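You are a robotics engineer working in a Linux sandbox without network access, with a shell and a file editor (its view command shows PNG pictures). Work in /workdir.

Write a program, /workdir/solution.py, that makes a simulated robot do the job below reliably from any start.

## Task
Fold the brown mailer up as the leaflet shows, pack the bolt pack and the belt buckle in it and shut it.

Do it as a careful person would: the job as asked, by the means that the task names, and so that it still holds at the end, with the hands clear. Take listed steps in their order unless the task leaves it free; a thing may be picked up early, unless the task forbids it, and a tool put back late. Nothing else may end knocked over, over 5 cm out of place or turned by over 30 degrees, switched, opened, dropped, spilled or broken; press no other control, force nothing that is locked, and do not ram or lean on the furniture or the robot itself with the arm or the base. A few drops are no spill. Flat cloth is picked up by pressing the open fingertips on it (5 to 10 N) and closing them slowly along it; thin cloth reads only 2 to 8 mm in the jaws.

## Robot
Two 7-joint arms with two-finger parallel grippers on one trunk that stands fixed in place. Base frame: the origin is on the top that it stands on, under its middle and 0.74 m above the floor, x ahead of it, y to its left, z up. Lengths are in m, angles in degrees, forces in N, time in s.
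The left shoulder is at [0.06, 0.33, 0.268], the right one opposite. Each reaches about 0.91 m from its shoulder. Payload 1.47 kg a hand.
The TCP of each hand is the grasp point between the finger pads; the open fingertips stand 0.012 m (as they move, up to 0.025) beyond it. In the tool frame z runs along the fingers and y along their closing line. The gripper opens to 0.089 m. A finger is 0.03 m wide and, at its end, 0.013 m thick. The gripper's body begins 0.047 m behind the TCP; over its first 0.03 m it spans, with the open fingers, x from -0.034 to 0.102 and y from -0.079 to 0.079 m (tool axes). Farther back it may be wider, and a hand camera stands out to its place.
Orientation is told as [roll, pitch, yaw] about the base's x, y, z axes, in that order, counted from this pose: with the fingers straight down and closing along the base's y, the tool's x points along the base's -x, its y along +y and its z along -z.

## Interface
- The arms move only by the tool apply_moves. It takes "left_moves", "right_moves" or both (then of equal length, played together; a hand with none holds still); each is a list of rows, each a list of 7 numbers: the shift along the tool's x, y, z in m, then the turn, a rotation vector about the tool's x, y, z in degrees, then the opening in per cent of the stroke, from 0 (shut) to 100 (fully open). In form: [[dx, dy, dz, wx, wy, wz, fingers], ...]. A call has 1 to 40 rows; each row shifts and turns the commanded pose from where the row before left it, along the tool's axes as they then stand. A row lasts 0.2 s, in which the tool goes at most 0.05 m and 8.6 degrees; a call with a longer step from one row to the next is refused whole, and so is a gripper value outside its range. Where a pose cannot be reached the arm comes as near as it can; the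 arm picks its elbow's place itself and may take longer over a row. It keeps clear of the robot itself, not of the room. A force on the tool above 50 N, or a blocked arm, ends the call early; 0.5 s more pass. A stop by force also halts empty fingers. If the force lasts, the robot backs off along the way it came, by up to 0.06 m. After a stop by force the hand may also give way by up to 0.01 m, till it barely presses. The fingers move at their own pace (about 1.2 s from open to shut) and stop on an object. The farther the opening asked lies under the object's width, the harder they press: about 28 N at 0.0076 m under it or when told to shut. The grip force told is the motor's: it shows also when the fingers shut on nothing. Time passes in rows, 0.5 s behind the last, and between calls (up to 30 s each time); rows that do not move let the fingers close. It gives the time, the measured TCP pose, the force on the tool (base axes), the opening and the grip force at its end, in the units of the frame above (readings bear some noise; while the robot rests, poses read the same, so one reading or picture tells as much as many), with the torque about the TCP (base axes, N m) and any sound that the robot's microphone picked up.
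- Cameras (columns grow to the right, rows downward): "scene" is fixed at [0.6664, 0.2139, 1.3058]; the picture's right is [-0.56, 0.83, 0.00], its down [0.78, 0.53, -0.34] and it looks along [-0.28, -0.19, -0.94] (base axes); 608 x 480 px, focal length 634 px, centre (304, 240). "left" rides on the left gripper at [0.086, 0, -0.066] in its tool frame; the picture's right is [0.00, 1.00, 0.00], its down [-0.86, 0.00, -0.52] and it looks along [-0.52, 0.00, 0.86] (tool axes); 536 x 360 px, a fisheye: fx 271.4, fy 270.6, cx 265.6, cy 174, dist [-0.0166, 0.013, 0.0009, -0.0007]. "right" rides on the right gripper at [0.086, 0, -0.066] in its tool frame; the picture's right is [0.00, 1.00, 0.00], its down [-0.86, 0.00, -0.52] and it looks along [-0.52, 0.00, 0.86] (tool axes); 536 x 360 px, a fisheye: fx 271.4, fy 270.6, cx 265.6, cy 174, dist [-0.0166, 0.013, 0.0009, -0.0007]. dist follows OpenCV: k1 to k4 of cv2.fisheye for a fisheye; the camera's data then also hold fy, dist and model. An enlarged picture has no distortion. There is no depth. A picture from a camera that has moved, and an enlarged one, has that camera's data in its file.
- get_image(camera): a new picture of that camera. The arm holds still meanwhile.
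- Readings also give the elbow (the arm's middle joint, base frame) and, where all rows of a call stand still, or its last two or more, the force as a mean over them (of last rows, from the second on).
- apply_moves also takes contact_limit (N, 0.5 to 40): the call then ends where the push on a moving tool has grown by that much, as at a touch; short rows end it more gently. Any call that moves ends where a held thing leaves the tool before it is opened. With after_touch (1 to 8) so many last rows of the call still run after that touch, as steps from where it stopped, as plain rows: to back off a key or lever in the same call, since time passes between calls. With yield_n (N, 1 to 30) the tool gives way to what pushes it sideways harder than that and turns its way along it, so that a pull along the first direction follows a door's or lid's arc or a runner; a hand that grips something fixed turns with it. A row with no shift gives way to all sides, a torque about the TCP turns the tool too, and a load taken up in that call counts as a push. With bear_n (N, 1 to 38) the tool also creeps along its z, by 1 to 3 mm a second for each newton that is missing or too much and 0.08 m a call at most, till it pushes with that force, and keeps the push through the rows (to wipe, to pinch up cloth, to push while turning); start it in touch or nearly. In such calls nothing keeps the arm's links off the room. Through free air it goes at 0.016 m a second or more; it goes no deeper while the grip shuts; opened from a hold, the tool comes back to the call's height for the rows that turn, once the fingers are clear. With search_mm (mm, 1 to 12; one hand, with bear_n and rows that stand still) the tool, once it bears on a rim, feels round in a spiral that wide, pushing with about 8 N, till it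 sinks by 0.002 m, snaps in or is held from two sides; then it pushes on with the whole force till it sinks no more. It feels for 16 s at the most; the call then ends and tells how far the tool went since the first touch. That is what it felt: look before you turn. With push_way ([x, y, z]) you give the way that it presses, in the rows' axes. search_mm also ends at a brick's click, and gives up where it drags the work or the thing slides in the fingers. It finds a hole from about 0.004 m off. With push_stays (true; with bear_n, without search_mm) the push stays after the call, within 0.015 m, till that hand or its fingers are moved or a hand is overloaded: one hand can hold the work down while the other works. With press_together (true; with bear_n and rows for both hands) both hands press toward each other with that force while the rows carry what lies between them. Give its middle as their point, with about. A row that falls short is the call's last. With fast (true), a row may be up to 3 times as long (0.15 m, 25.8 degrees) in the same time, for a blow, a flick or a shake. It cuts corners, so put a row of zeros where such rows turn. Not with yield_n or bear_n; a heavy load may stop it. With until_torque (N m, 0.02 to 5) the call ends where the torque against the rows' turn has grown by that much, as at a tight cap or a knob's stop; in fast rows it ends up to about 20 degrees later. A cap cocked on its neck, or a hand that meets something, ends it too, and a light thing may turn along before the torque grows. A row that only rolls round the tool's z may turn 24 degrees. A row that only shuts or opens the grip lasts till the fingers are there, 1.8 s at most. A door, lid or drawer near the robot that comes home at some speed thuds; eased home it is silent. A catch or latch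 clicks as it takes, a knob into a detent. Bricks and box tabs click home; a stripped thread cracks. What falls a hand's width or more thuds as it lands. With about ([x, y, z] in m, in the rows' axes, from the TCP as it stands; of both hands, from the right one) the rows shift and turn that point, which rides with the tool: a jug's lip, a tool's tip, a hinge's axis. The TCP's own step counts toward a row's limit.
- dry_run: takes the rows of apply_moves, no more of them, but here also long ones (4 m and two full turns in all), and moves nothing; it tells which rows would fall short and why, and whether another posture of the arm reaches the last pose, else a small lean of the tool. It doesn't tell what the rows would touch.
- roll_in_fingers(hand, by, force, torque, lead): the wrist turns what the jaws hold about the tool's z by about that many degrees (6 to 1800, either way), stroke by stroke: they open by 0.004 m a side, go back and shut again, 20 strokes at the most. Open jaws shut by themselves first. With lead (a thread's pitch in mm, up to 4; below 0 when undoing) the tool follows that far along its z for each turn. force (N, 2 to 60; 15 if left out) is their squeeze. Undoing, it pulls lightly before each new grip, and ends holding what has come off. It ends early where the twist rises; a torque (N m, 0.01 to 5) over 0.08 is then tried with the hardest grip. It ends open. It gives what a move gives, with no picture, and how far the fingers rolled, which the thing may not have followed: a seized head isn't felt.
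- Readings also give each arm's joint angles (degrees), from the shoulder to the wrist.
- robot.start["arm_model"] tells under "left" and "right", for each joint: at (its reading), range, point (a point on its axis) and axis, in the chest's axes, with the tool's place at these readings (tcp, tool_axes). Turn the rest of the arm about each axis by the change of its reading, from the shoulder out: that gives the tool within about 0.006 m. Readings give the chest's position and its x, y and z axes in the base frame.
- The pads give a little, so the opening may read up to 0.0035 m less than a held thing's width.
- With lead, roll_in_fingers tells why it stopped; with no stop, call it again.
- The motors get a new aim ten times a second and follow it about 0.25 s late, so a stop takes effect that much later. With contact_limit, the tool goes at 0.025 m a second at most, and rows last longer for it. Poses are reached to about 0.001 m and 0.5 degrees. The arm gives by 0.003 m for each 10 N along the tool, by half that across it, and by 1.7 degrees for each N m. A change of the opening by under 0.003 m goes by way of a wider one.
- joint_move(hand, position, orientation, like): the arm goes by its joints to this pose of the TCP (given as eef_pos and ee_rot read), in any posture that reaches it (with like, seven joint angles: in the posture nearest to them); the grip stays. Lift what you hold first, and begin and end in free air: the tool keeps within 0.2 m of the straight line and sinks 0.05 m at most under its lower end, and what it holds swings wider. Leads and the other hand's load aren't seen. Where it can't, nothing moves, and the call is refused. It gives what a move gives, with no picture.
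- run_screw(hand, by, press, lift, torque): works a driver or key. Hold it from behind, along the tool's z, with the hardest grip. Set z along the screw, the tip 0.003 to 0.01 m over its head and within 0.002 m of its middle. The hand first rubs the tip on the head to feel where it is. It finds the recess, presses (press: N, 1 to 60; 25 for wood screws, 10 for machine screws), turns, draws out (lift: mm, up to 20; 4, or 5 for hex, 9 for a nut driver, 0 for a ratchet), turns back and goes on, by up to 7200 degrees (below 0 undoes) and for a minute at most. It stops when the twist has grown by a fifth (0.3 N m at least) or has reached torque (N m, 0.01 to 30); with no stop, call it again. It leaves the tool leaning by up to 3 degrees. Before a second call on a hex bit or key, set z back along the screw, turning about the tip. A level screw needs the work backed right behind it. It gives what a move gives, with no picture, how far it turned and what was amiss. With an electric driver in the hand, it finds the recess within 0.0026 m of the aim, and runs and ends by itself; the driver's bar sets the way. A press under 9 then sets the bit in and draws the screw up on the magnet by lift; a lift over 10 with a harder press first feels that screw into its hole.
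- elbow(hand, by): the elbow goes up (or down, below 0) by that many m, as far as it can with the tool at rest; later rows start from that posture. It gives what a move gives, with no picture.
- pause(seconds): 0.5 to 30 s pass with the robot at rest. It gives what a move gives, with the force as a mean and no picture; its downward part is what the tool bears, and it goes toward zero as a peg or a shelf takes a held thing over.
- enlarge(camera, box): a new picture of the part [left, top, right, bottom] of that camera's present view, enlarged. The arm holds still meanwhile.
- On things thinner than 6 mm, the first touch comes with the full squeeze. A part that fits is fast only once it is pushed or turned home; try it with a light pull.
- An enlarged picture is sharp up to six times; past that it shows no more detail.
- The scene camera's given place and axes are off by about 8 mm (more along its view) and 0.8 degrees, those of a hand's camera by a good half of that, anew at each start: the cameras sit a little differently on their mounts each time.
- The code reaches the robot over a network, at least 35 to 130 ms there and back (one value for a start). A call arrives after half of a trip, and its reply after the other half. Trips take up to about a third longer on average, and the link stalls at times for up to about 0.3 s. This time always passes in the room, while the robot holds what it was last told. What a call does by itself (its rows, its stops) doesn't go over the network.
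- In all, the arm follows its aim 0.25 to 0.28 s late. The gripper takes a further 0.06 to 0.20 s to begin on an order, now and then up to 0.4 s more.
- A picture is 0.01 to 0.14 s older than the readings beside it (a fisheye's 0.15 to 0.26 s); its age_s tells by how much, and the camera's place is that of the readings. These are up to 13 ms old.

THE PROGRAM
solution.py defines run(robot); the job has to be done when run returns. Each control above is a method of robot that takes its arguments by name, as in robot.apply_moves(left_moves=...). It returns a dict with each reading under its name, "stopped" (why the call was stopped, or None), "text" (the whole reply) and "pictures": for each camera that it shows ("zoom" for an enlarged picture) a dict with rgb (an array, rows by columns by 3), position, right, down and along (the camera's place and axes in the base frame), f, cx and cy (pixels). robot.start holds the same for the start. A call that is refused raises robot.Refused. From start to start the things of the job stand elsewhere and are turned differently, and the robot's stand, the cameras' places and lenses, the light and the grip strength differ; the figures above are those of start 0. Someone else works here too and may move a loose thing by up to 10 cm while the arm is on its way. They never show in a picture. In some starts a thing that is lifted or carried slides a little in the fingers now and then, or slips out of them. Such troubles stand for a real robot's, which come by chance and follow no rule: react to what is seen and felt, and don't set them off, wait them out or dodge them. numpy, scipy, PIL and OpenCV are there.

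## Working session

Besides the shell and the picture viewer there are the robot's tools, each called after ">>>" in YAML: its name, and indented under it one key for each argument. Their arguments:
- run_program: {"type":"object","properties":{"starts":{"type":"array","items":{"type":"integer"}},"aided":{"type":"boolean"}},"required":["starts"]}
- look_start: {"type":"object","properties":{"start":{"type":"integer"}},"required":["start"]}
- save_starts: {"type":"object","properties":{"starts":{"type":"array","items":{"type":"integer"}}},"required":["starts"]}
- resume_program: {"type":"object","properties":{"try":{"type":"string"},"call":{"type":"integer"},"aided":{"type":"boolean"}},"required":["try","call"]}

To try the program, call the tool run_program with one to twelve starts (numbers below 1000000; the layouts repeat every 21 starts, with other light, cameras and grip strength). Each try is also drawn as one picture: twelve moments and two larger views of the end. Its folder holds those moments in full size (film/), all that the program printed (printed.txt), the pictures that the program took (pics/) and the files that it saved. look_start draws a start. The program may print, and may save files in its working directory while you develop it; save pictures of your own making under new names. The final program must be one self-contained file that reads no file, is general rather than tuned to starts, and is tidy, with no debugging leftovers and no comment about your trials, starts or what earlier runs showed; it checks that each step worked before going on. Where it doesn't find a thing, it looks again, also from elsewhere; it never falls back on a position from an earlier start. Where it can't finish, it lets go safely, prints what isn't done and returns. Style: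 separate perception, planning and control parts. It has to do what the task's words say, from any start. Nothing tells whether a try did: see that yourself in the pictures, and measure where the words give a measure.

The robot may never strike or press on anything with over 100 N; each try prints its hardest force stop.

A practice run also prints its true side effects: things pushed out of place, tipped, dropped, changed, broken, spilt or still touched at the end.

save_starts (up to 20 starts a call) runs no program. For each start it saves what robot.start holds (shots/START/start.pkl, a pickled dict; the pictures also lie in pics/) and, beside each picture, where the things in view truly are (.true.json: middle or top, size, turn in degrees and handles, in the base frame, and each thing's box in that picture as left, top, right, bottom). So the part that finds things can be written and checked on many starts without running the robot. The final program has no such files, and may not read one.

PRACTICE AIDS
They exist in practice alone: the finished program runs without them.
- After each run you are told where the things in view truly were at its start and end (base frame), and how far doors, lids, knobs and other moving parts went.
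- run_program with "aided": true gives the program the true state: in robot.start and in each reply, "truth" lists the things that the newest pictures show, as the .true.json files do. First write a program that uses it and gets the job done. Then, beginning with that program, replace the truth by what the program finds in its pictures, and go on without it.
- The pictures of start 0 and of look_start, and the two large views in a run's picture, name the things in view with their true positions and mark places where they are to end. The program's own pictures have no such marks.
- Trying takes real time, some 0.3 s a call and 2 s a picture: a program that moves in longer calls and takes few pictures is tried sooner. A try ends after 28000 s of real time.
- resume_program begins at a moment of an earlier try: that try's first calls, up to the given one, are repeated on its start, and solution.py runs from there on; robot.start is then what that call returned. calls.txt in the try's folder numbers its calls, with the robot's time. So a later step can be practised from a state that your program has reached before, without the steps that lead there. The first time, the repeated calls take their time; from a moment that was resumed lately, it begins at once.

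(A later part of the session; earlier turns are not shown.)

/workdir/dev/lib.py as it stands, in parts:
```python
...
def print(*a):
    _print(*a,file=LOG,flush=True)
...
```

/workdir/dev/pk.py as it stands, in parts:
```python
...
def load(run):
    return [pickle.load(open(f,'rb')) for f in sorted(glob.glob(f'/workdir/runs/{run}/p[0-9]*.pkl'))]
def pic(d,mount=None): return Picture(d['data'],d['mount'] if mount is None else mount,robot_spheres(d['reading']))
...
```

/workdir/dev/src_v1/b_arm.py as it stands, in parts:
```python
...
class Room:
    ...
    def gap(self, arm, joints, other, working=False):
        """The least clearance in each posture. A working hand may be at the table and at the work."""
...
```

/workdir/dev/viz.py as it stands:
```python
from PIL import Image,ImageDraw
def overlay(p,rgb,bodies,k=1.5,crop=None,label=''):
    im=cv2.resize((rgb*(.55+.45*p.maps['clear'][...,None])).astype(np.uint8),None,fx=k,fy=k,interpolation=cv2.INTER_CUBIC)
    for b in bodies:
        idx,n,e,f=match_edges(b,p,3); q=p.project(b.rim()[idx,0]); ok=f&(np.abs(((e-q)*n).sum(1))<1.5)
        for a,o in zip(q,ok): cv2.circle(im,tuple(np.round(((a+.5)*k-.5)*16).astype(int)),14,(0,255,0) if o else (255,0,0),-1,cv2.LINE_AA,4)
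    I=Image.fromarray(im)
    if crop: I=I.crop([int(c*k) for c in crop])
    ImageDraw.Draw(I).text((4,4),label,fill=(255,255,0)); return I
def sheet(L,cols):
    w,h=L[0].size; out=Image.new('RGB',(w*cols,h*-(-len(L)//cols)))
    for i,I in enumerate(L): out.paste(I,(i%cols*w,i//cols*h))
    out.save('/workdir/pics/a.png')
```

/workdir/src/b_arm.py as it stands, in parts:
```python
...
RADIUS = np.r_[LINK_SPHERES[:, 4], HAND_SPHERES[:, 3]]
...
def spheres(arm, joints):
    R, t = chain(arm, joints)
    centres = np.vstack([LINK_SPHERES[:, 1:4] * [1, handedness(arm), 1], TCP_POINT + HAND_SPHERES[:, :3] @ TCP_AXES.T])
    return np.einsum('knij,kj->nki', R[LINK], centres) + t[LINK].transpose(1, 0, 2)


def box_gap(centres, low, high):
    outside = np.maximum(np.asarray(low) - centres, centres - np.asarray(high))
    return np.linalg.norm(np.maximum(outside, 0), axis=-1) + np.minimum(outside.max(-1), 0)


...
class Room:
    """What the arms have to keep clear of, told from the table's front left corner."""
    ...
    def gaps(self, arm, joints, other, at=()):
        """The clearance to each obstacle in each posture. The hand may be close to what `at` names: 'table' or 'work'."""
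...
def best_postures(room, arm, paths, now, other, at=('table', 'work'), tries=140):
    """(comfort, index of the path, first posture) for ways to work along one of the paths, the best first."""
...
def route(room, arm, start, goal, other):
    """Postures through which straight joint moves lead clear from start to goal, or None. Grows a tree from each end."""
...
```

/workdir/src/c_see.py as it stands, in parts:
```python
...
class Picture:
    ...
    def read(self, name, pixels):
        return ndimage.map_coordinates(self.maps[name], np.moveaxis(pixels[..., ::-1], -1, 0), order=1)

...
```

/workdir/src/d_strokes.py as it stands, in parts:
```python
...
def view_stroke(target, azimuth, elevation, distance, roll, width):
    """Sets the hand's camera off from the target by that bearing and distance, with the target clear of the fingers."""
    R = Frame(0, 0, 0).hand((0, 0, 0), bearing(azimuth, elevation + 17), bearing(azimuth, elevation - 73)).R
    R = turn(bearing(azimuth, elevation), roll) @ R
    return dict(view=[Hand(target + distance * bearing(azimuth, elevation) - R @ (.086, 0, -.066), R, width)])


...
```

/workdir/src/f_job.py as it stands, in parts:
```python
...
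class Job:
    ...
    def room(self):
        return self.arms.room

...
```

```bash
cd /workdir; cat runs/040_start14/log.txt | cut -c1-230 | sed -n '18,400p' | grep -v "prepare pictures"
```

```text
   fit p10 bolt pack 0.99 
 SEEN p10 bolt pack [  0.1288  -0.211  285.2462] 0.0 err [-0.2 -0.  -0.8] 
   fit p11 belt buckle 0.74 
 SEEN p11 belt buckle [ 0.262   0.3786 88.2896] 0.0 err [-1.   2.6  1.3] 
  t71 l prepare park<survey [  4 -16  -8 128  -2  68  -2]
STEP 1 folding the front wall t71 room 0.369 0.538
   fit p12 mailer 0.86 
   fit p12 mailer 0.86 
 SEEN p12 [ 0.2165  0.0609 70.7498] err [ 0.5 -1.1 -0.3] fw=-8/0 
  t77 r prepare drag<reach_front_wall [-64   4 135 138  -4  45  94]
  t79 r drag<reach_front_wall approach F[0 0 0] w0.0887  
   STOP stopped in row 4 (right hand): the force on the tool changed by as much as was asked; the commanded pose now lies on the row's line, as far along as the tool go
  t80 r drag<reach_front_wall  F[0 0 0] w0.0887  True
  t84 r drag<reach_front_wall  F[-3  0 10] w0.0890  
  t86 r drag<reach_front_wall  F[-1  0 -1] w0.0887  
   fit p13 mailer 0.98 
   fit p13 mailer 0.98 
 SEEN p13 [ 0.2964  0.0536 61.2133] err [ 0.4 -1.4  0.2] fw=2/0 
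  t95 r prepare<reach_front_wall  F[0 0 1] w0.0299  
  t95 r prepare reach_front_wall<raise_front_wall [-22  84  62  76  12  90 -26]
  t99 r raise_front_wall<f approach F[ 0 -1  0] w0.0299  
  t100 r raise_front_wall<f  F[0 0 0] w0.0031 M0.296,0.055,61 tilt1  
  t106 r raise_front_wall<f fold F[ 0 -2  3] w0.0031 M0.300,0.055,61 fw=130 
  t109 r raise_front_wall<f ease F[0 0 5] w0.0029 M0.297,0.054,62 tilt1 fw=80 
  t112 r raise_front_wall<f leave F[1 0 1] w0.0301 M0.295,0.055,62 fw=65 
   fit p14 mailer 0.97 
   fit p14 mailer 0.96 
 SEEN p14 [ 0.2954  0.0538 61.7908] err [ 0.4 -1.2 -0.2] fw=65/65 
STEP 2 folding the back wall t115 
  t117 r prepare park<take_hold [-26 -18  18 126   6  70 -10]
  t121 l prepare<take_hold  F[0 0 0] w0.0501 M0.295,0.055,62  
  t121 l prepare take_hold<raise_back_wall [ 12  34  59 108 -43  80 -29]
  t123 l take_hold<raise_back_wall  F[ 1 -1  1] w0.0501 M0.295,0.055,62  
  t124 l take_hold<raise_back_wall  F[-1  1  5] w0.0024 M0.309,0.046,62 fw=86 
  t131 l take_hold<raise_back_wall  F[0 0 0] w0.0024 M0.291,-0.069,-60 fw=90 
   fit p15 mailer 0.90 
   fit p15 mailer 0.90 
 SEEN p15 [  0.2922  -0.0694 -59.5517] err [ 1.2 -0.4  0.4] fw=89/90 
  t138 r prepare raise_back_wall<f [-32  70  43  79  34  94 -37]
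  t142 r raise_back_wall<f approach F[1 0 0] w0.0301 M0.291,-0.069,-60  
  t144 r raise_back_wall<f  F[0 1 0] w0.0031 M0.291,-0.069,-60  
  t147 r raise_back_wall<f lift F[2 1 1] w0.0031 M0.288,-0.071,-61 tilt2 bw=60 fw=93 l=8 
  t148 l raise_back_wall<f  F[-3 -1 -2] w0.0026 M0.288,-0.070,-61 tilt2 fw=83 
  t151 r raise_back_wall<f fold F[ 7 -2 30] w0.0027 M0.289,-0.069,-60 bw=142 fw=80 lbe=-6 l=-66 rbe=-6 rlw=-2 
  t164 r raise_back_wall<f ease F[ 0 -1  1] w0.0027 M0.291,-0.069,-60 bw=88 lbe=-13 l=-33 rbe=-13 
  t166 r raise_back_wall<f leave F[0 0 0] w0.0399 M0.291,-0.069,-60 bw=82 
  t167 l raise_back_wall<f  F[0 0 1] w0.0027 M0.290,-0.070,-60 bw=79 fw=90 
   fit p16 mailer 0.75 
   fit p16 mailer 0.75 
 SEEN p16 [  0.2913  -0.0703 -60.1237] err [ 1.3 -0.3 -0.1] fw=90/90 bw=78/79 l=-34/-36 lbe=0/-13 
STEP 3 folding the first ears t172 
  t176 r prepare<fold_ears  F[-1 -1  0] w0.0001 M0.291,-0.070,-60  
  t176 r prepare fold_ears<f [-103   59   80  141  -18   72 -114]
  t179 r fold_ears<f approach F[0 0 0] w0.0001 M0.291,-0.070,-60  
  t183 r fold_ears<f fold F[2 0 0] w0.0001 M0.290,-0.070,-60 rfe=153 
  t196 r fold_ears<f leave F[0 0 0] w0.0001 M0.291,-0.070,-60 rfe=91 
  t199 r prepare fold_ears<f [-60  69  61 108  -7  68 -83]
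  t202 r fold_ears<f approach F[ 0 -1 -1] w0.0001 M0.291,-0.070,-60  
  t206 r fold_ears<f fold F[ 0 -2  1] w0.0001 M0.291,-0.068,-59 bw=75 l=-37 rbe=149 rfe=94 
  t220 r fold_ears<f leave F[0 0 0] w0.0001 M0.291,-0.069,-60 rbe=88 rfe=91 
  t228 r fold_ears<f nudge F[0 0 0] w0.0001 M0.291,-0.069,-60 bw=82 rlw=1 
   fit p17 mailer 0.80 
   fit p17 mailer 0.81 
 SEEN p17 [  0.2915  -0.069  -60.3122] err [ 1.5 -0.  -0.3] fw=90/90 bw=82/82 l=-35/-35 rfe=88/91 rbe=89/88 lbe=0/-13 
STEP 4 locking the first side wall t231 
  t239 r prepare roll_wall<f [-34  20  19 122  27  77 121]
  t243 r roll_wall<f approach F[0 1 0] w0.0001 M0.290,-0.069,-60 row=3 rwt=2 
  t247 r roll_wall<f lift F[1 0 1] w0.0339 M0.291,-0.070,-60 riw=5 row=86 rwt=6 
  t249 r roll_wall<f bend F[ 1 -3  5] w0.0339 M0.291,-0.069,-60 riw=23 row=90 rwt=63 
   STOP stopped in row 6 (right hand): the held thing left the tool; the commanded pose is now the measured one
  t252 r roll_wall<f crease F[-3  0 12] w0.0185 M0.291,-0.070,-60 riw=38 row=88 rwt=84 
  t259 r roll_wall<f roll F[0 1 1] w0.0349 M0.292,-0.070,-60 bw=85 riw=60 rwt=94 
  t261 r roll_wall<f squeeze F[ 2 -2 -6] w0.0096 M0.291,-0.071,-60 tilt2 bw=82 riw=110 rwt=70 
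  t264 r roll_wall<f draw F[-7 -5 19] w0.0096 M0.292,-0.069,-60  
  t266 r roll_wall<f release F[0 0 0] w0.0301 M0.292,-0.071,-60 riw=107 
    heard: click, click
  t269 r roll_wall<f press F[-8 -3 24] w0.0001 M0.292,-0.070,-60 riw=99 rwt=81 
  t270 r roll_wall<f leave F[0 0 1] w0.0001 M0.291,-0.071,-60  
   fit p18 mailer 0.82 
   fit p18 mailer 0.82 
 SEEN p18 [  0.2919  -0.0701 -60.8056] err [-0.1  0.9 -0.8] fw=90/90 bw=80/83 l=-32/? rfe=90/90 rbe=90/? row=90/90 rwt=90/81 riw=90/98 lbe=0/-13 
STEP 5 turning the mailer round t273 
  t276 l let_go<turn_round  F[ 0  0 -1] w0.0397 M0.289,-0.072,-60  
  t284 l prepare park<let_go [-55 -24  44 126  18  73 -20]
   fit p19 mailer 0.83 
   fit p19 mailer 0.83 
 SEEN p19 [  0.2889  -0.0717 -60.5933] err [-0.1  0.3 -0.6] fw=90/90 bw=80/83 l=-33/-38 rfe=90/90 rbe=90/90 row=90/90 rwt=90/81 riw=90/98 lbe=0/-13 
  t291 r prepare<turn_round  F[0 0 1] w0.0302 M0.289,-0.072,-60  
  t291 r prepare turn_round<f [ 12 -25  21 154  12  50  -5]
  t293 r turn_round<f approach F[-1  0  0] w0.0302 M0.289,-0.072,-60  
  t294 r turn_round<f  F[0 0 0] w0.0094 M0.289,-0.071,-60  
  t301 r turn_round<f carry F[ 0  1 -1] w0.0094 M0.277,-0.085,147  
  t304 r turn_round<f leave F[-1 -1  1] w0.0296 M0.277,-0.086,147  
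   fit p20 mailer 0.85 
   fit p20 mailer 0.86 
 SEEN p20 [  0.2777  -0.0855 147.    ] err [0.7 0.5 0. ] fw=91/90 bw=83/83 l=-38/-38 rfe=90/90 rbe=90/? row=90/? rwt=90/80 riw=90/? lbe=0/-13 
STEP 6 folding the second ears t307 
  t311 r prepare park<take_hold [  1 -16   5 126   2  70   6]
  t316 l prepare<take_hold  F[0 0 1] w0.0502 M0.277,-0.086,147  
  t316 l prepare take_hold<fold_ears [-55  44 112 158 -78  46 -96]
  t318 l take_hold<fold_ears  F[0 0 0] w0.0502 M0.277,-0.086,147  
  t320 l take_hold<fold_ears  F[-1  0  1] w0.0028 M0.279,-0.083,147 tilt1 fw=87 
  t321 l take_hold<fold_ears  F[1 0 1] w0.0032 M0.277,-0.086,147 tilt1  
   fit p21 mailer 0.79 
   fit p21 mailer 0.79 
 SEEN p21 [  0.2757  -0.0871 147.385 ] err [-1.3 -2.1  0.4] fw=89/89 bw=82/83 l=-36/-38 rfe=90/90 rbe=90/90 row=90/90 rwt=90/80 riw=90/99 lbe=0/-13 
  t329 r prepare<fold_ears  F[0 0 1] w0.0000 M0.277,-0.085,147 tilt1  
  t329 r prepare fold_ears<f [ -22   55   43   83    5   89 -130]
  t332 r fold_ears<f approach F[1 0 1] w0.0000 M0.277,-0.085,147 tilt1  
  t336 r fold_ears<f fold F[ 1  0 -1] w0.0000 M0.277,-0.085,147 tilt1 lfe=154 
  t349 r fold_ears<f leave F[ 1 -1  1] w0.0000 M0.277,-0.086,147 tilt1 lfe=92 
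  t352 r prepare fold_ears<f [ -63   76   68  103  -26   96 -156]
  t354 r fold_ears<f approach F[0 0 0] w0.0000 M0.277,-0.085,147 tilt1  
  t358 r fold_ears<f fold F[ 3  0 -1] w0.0000 M0.273,-0.086,146 tilt1 lbe=150 
  t372 r fold_ears<f leave F[-1  0  0] w0.0000 M0.277,-0.086,147 tilt1 lbe=90 
   fit p22 mailer 0.92 
   fit p22 mailer 0.90 
 SEEN p22 [  0.2767  -0.0865 147.096 ] err [-0.3 -0.5  0.1] fw=90/89 bw=84/83 l=-40/-38 rfe=90/90 rbe=90/90 row=90/90 rwt=90/80 riw=90/99 lfe=88/92 lbe=89/90 
STEP 7 locking the second side wall t375 
  t380 r prepare roll_wall<f [-34  50  46  88  -2  91 -45]
  t384 r roll_wall<f approach F[ 0 -1  0] w0.0000 M0.277,-0.086,147 tilt1 low=3 
  t388 r roll_wall<f lift F[0 0 0] w0.0342 M0.277,-0.086,147 tilt1 liw=5 low=86 lwt=6 
  t390 r roll_wall<f bend F[ 0 -1  2] w0.0342 M0.276,-0.086,147 tilt1 liw=10 low=90 lwt=77 
  t392 r roll_wall<f crease F[-3 -2 18] w0.0195 M0.277,-0.086,147 liw=16 low=85 lwt=87 
  t399 r roll_wall<f roll F[0 2 2] w0.0343 M0.277,-0.086,147 tilt1 bw=86 lfe=90 liw=55 low=89 lwt=97 
  t401 r roll_wall<f squeeze F[ 1 -1 -5] w0.0095 M0.277,-0.087,147 tilt1 liw=110 lwt=70 
  t403 r roll_wall<f draw F[-6 -5 23] w0.0095 M0.277,-0.085,147 liw=105 lwt=75 
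  t406 r roll_wall<f release F[0 0 0] w0.0303 M0.277,-0.086,147 tilt1 liw=101 lwt=78 
    heard: click, click
  t408 r roll_wall<f press F[-10  -2  24] w0.0000 M0.278,-0.086,148 tilt1 liw=93 lwt=86 
  t410 r roll_wall<f leave F[1 1 0] w0.0000 M0.277,-0.086,147 tilt1  
   fit p23 mailer 0.91 
   fit p23 mailer 0.90 
 SEEN p23 [  0.2763  -0.0863 147.3004] err [-0.7 -0.3  0.3] fw=90/90 bw=83/86 l=-35/? rfe=90/90 rbe=90/90 row=90/90 rwt=90/80 riw=90/99 lfe=90/90 lbe=90/90 low=90/90 lwt=90/87 liw=90/92 
STEP 8 folding the tuck flap t413 
  t420 r prepare<fold_tuck  F[ 0 -1  0] w0.0804 M0.277,-0.085,147 tilt1  
  t420 r prepare fold_tuck<f [ -86   80   80  115   -9  110 -150]
  t423 r fold_tuck<f approach F[1 0 0] w0.0804 M0.277,-0.085,147 tilt1  
  t425 r fold_tuck<f  F[-1 -1  0] w0.0032 M0.277,-0.085,147 tilt1 tf=2 
  t430 r fold_tuck<f fold F[-2  5 -1] w0.0030 M0.280,-0.087,148 tilt1 bw=84 llw=-2 l=-36 tf=109 
  t436 r fold_tuck<f ease F[-2  4 -2] w0.0030 M0.280,-0.087,148 tilt1 tf=66 
  t440 r fold_tuck<f leave F[-1  0 -1] w0.0300 M0.277,-0.085,147 tilt1  
   fit p24 mailer 0.92 
   fit p24 mailer 0.92 
 SEEN p24 [  0.2767  -0.086  147.3422] err [-0.3 -1.   0.3] fw=90/89 bw=84/84 l=-38/? tf=61/? rfe=90/90 rbe=90/90 row=90/90 rwt=90/80 riw=90/99 lfe=90/90 lbe=90/90 low=90/90 lwt=90/87 liw=90/92 
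STEP 9 folding the first wing t442 
  t446 r prepare<fold_wing  F[ 1 -1 -1] w0.0599 M0.277,-0.085,147 tilt1  
  t446 r prepare fold_wing<f [ -63   94   74   89  -13  119 -152]
  t448 r fold_wing<f approach F[0 0 0] w0.0599 M0.277,-0.085,147 tilt1  
  t450 r fold_wing<f  F[0 0 1] w0.0033 M0.277,-0.085,147 tilt1  
  t454 r fold_wing<f fold F[-1  0 -2] w0.0028 M0.278,-0.086,148 llw=79 tf=62 
  t456 r fold_wing<f ease F[-2  1 -2] w0.0028 M0.278,-0.086,148 llw=45 
  t458 r fold_wing<f leave F[0 0 0] w0.0300 M0.277,-0.085,147 tilt1 llw=38 
  t461 r prepare<fold_wing  F[ 1  0 -1] w0.0521 M0.277,-0.085,147 tilt1  
  t461 r prepare fold_wing<f [ -67   95   73   94  -15  117 -152]
  t462 r fold_wing<f approach F[0 0 0] w0.0521 M0.277,-0.085,147 tilt1  
  t466 r fold_wing<f sweep F[ 1 -1  1] w0.0521 M0.276,-0.085,146 tilt1 llw=134 
  t466 r fold_wing<f squeeze F[0 0 0] w0.0168 M0.277,-0.085,147 tilt1 llw=159 
TROUBLE Trouble('the right hand has not got the wing on the lid')
  t468 r withdraw<recover  F[1 0 0] w0.0345 M0.276,-0.085,147 tilt1 llw=143 l=-40 
  t470 r withdraw<recover  F[1 0 1] w0.0345 M0.277,-0.085,147 tilt1 llw=86 
STEP 9 folding the first wing t470 
  t473 r prepare<fold_wing  F[-1  0  0] w0.0596 M0.277,-0.085,147 tilt1  
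  t473 r prepare fold_wing<f [ -63   94   75   89  -13  119 -151]
  t475 r fold_wing<f approach F[ 0 -1  0] w0.0596 M0.277,-0.085,147 tilt1 l=-44 
  t477 r fold_wing<f  F[ 0 -1 -1] w0.0000 M0.277,-0.085,147 tilt1  
TROUBLE Trouble('the right hand has not got the wing')
  t478 r withdraw<recover  F[0 1 0] w0.0347 M0.277,-0.085,147 tilt1  
  t481 r withdraw<recover  F[0 0 0] w0.0347 M0.277,-0.085,147 tilt1  
STEP 9 folding the first wing t481 
  t483 r prepare<fold_wing  F[0 0 1] w0.0601 M0.277,-0.085,147 tilt1  
  t483 r prepare fold_wing<f [ -63   94   74   89  -13  119 -151]
  t485 r fold_wing<f approach F[1 0 0] w0.0601 M0.277,-0.085,147 tilt1  
  t487 r fold_wing<f  F[0 0 0] w0.0001 M0.277,-0.085,147 tilt1  
TROUBLE Trouble('the right hand has not got the wing')
  t488 r withdraw<recover  F[0 0 0] w0.0346 M0.277,-0.085,147 tilt1  
  t491 r withdraw<recover  F[0 0 0] w0.0346 M0.277,-0.085,147 tilt1  
  t493 l let_go<run  F[0 1 0] w0.0399 M0.281,-0.083,147  
  t498 l prepare park<let_go [-125   22  139  126  -16   72   21]
```

```bash
cd /workdir; cat > dev/t31.py <<'E'
exec(open("/workdir/dev/pk.py").read())
D=load('040_start3'); P=[pic(d,D[5]['mount'] if d['arm']=='x' else None) for d in D[:5]]
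m=pickle.load(open(sorted(glob.glob('/workdir/runs/040_start3/s00_52*'))[0],'rb')); print(m['room'])
q=np.array(D[8]['reading']['left_joint angles']); print(q,D[8]['reading']['left_ft_force'],D[8]['reading']['left_elbow']); room=Room(.32,.39); print(room.gaps('left',q,None).T)
C=spheres('left',q)[0]
for i in range(5,18): print(i,C[i],RADIUS[i],[round(float(box_gap(C[i],*b)-RADIUS[i]),3) for b in room.fixed[:4]])
sheet([Image.fromarray(d['data']['rgb']).resize((804,540),Image.BICUBIC) for d in (D[0],D[8],D[9],D[10])],2)
E
python3 dev/t31.py; cat runs/040_start3/calls.txt | sed -n '20,42p' | tr '\n' ';'; grep -n "blocked" -B3 -A3 runs/040_start3/printed.txt | head -5
```

```text
20 35.5 s joint_move;21 37.3 s joint_move;22 38.6 s joint_move;23 39.7 s pause;24 39.8 s get_image;25 42.9 s joint_move;26 44.0 s pause;27 44.1 s get_image;28 46.4 s joint_move;29 47.5 s pause;30 47.6 s get_image;31 49.9 s joint_move;32 51.9 s joint_move;33 56.6 s joint_move;34 60.9 s joint_move;35 64.3 s joint_move;36 66.7 s joint_move;37 67.8 s pause;38 67.8 s get_image;39 72.9 s joint_move;40 74.2 s joint_move;41 75.2 s pause;42 75.3 s get_image;1:Trouble in looking round: the left arm was stopped on its way: stopped (left hand): the arm was blocked (upper arm on something outside); the commanded pose is now the measured one
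2-Trouble in looking round: the flat blank is not found
3:Trouble in looking round: the right arm was stopped on its way: stopped (left hand): the arm was blocked (upper arm on something outside); the commanded pose is now the measured one
4-Not done: looking round, folding the front wall, folding the back wall, folding the first ears, locking the first side wall, turning the mailer round, folding the second ears, locking the second side wall, folding the tuck flap, folding the first wing, turning the mailer back.Traceback (most recent call last):
  File "/workdir/dev/t31.py", line 3, in <module>
    m=pickle.load(open(sorted(glob.glob('/workdir/runs/040_start3/s00_52*'))[0],'rb')); print(m['room'])
                       ~~~~~~~~~~~~~~~~~~~~~~~~~~~~~~~~~~~~~~~~~~~~~~~~~~~~~^^^
IndexError: list index out of range
```

View /workdir/pics/a.png

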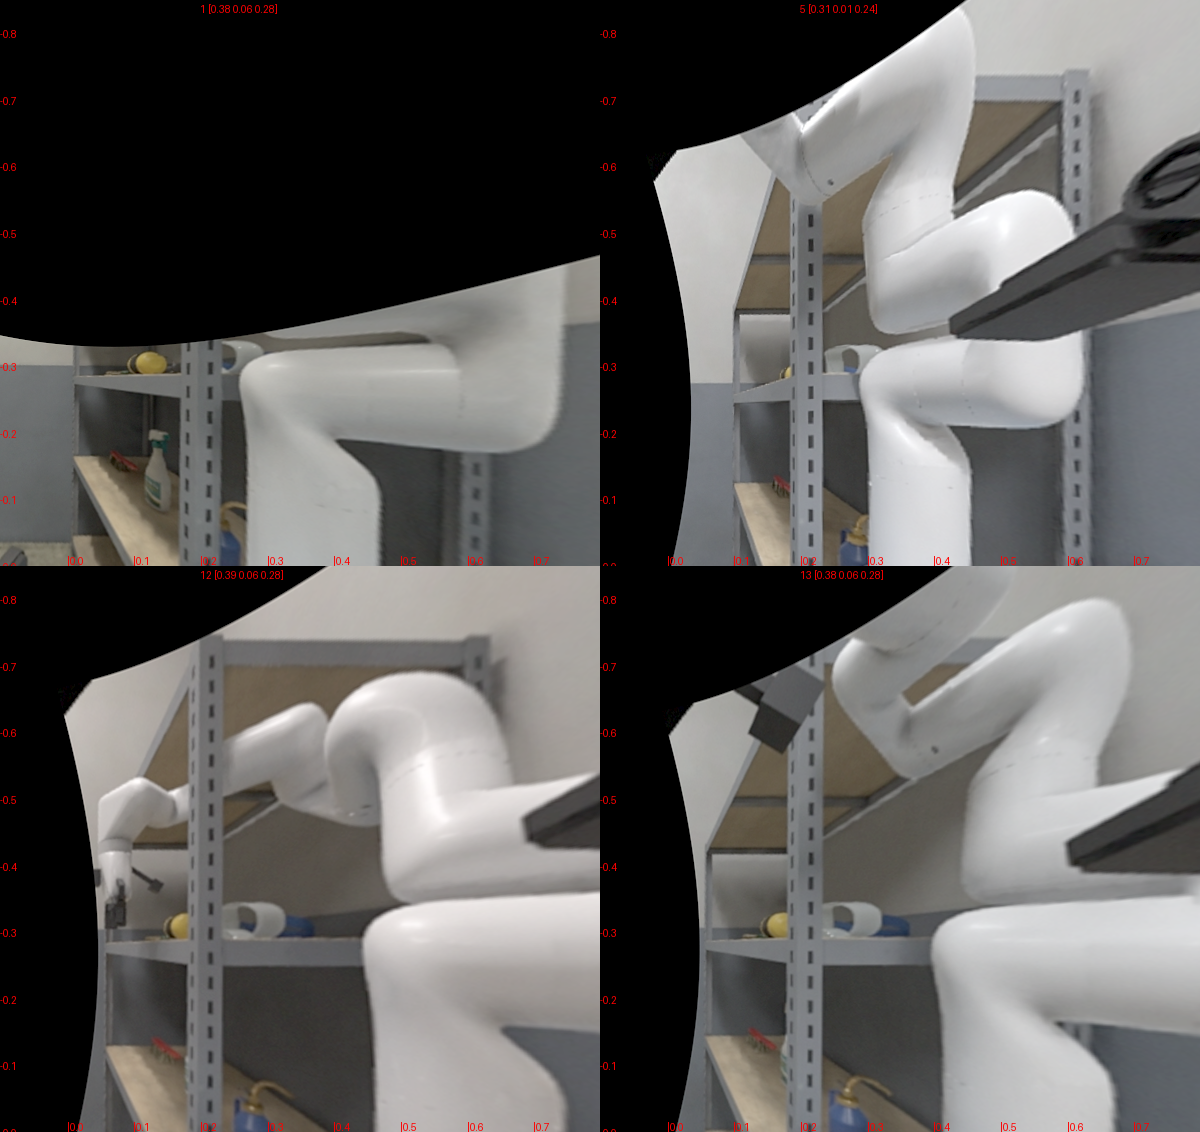

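```bash
cd /workdir; ls runs/040_start3 | tr '\n' ' '; sed -i 's/s00_52\*/s00_5*/' dev/t31.py; python3 dev/t31.py
```

```text
calls.txt film film.png log.txt p01.pkl p02.pkl p03.pkl p04.pkl p05.pkl p06.pkl p07.pkl p08.pkl p09.pkl p10.pkl p11.pkl pics printed.txt s00_0.pkl s00_51.pkl s00_88.pkl solution.py (0.31722517475057727, 0.38839037323556375)
[-19.1  60.2 120.6 118.6 -48.5  99.4   9.9] [0.1, 0.0, 0.0] [0.3002, 0.3647, 0.4393]
[[0.0405 0.3371 0.058  0.099  0.2547 0.3992 0.1892 0.5129 0.1074 0.1992 0.2324 0.3368 0.1783 0.1461]]
5 [0.0862 0.2544 0.268 ] 0.047 [0.109, 0.337, 0.109, 0.13]
6 [0.137  0.2667 0.2978] 0.042 [0.102, 0.385, 0.102, 0.136]
7 [0.1747 0.2904 0.3227] 0.047 [0.085, 0.409, 0.087, 0.131]
8 [0.1846 0.3414 0.3376] 0.045 [0.049, 0.41, 0.058, 0.104]
9 [0.1994 0.3783 0.3525] 0.045 [0.041, 0.42, 0.058, 0.099]
10 [0.2322 0.3896 0.3724] 0.042 [0.072, 0.456, 0.096, 0.13]
11 [0.2673 0.3817 0.4095] 0.043 [0.107, 0.49, 0.146, 0.17]
12 [0.2911 0.373  0.4517] 0.045 [0.13, 0.512, 0.19, 0.204]
13 [0.3139 0.3593 0.4219] 0.045 [0.155, 0.536, 0.192, 0.22]
14 [0.351  0.3372 0.3733] 0.048 [0.194, 0.572, 0.207, 0.253]
15 [0.3685 0.2946 0.3994] 0.048 [0.226, 0.596, 0.245, 0.286]
16 [0.3745 0.2548 0.4356] 0.048 [0.25, 0.61, 0.282, 0.315]
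17 [0.3333 0.2467 0.4881] 0.042 [0.227, 0.578, 0.289, 0.305]
```

View /workdir/pics/a.png

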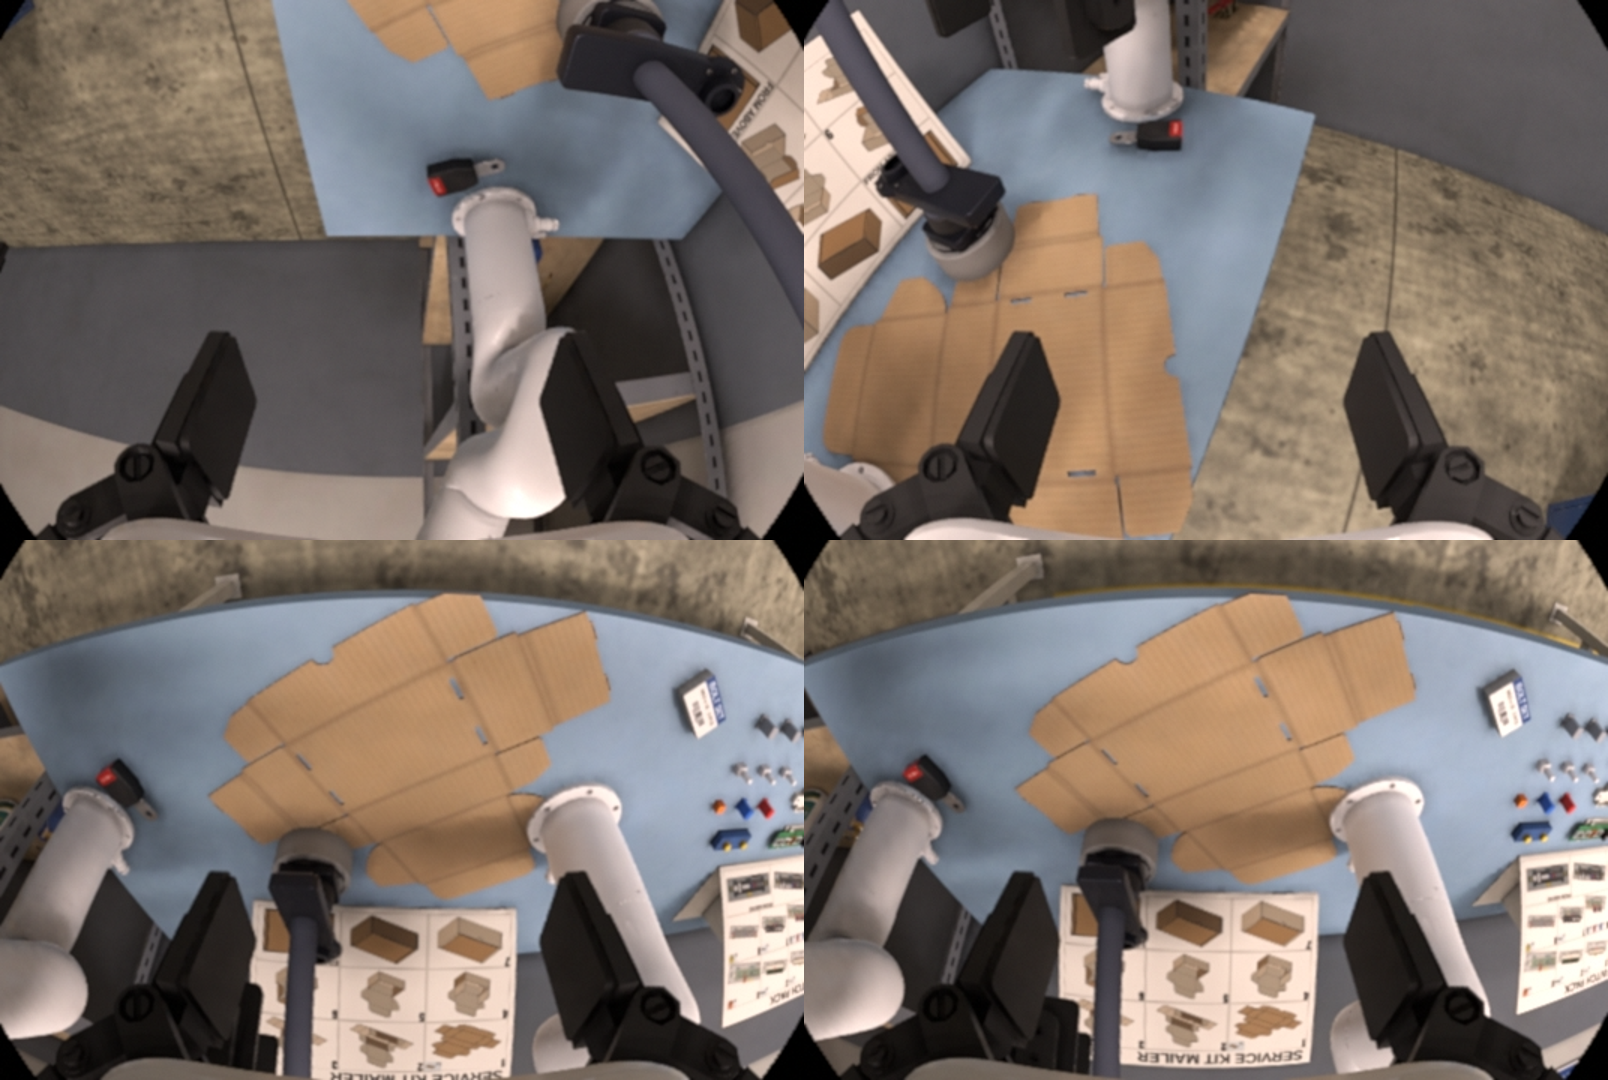

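```bash
cd /workdir; cat > dev/t31.py <<'E'
exec(open("/workdir/dev/pk.py").read())
D=load('040_start3'); room=Room(.32,.39)
for d in D[5:]: print(d['arm'],d['reading']['left_joint angles'],d['reading']['left_eef_pos'],d['reading']['t'])
q=np.array(D[8]['reading']['left_joint angles']); q0=np.array(D[7]['reading']['left_joint angles'])
print(room.gap('left',np.linspace(q0,q,12),None))
o=np.array(D[7]['reading']['right_joint angles']); r=Room(.3172,.3884)
P=view_stroke(np.array((.22,0,0)),-100,73,.38,0,.089)['view']
for c,i,g in best_postures(r,'left',[P],q0,o,())[:2]: print(c,g,route(r,'left',q0,g,o))
E
python3 dev/t31.py; ls runs/040_start3/pics | head -30
```

```text
left [-7.6, -53.1, 37.7, 136.6, 29.3, 90.0, 17.3] [0.2452, 0.11, 0.2977] 39.7
left [-4.4, -46.2, 47.8, 128.6, 32.3, 87.1, 131.0] [0.2158, 0.0245, 0.297] 44.0
left [-23.1, -10.2, 84.9, 105.8, 10.4, 75.3, 59.0] [0.245, -0.1097, 0.2972] 47.5
right [-19.1, 60.2, 120.6, 118.6, -48.5, 99.4, 9.9] [0.2095, -0.0309, 0.2906] 67.8
right [-19.1, 60.3, 120.7, 118.7, -48.5, 99.4, 9.9] [0.2093, -0.0308, 0.2907] 75.2
right [-19.1, 60.2, 120.6, 118.6, -48.5, 99.3, 9.9] [0.2095, -0.031, 0.2906] 78.2
[0.059  0.0465 0.0341 0.025  0.0174 0.0112 0.0085 0.0102 0.016  0.0239 0.0324 0.0405]
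0.04 [-18.631   63.8226 122.7294 118.5811 -50.6272 102.4179  12.2197] [array([ 14.5204,  43.4471,  83.5016, 109.197 , -43.1833,  93.5113,  -1.5886]), array([-18.631 ,  63.8226, 122.7294, 118.5811, -50.6272, 102.4179,  12.2197])]
0.04 [-17.3206  65.5677 123.1103 118.367  -51.7941 103.9515  13.2641] [array([ 15.4052,  43.8352,  83.8825, 108.7363, -43.6079,  95.8576,   2.3859]), array([-17.3206,  65.5677, 123.1103, 118.367 , -51.7941, 103.9515,  13.2641])]
000_left.json
000_left.png
000_right.json
000_right.png
000_scene.json
000_scene.png
006_right.json
006_right.png
009_right.json
009_right.png
013_right.json
013_right.png
022_right.json
022_right.png
026_right.json
026_right.png
035_left.json
035_left.png
039_left.json
039_left.png
042_left.json
042_left.png
055_right.json
055_right.png
060_right.json
060_right.png
064_right.json
064_right.png
```

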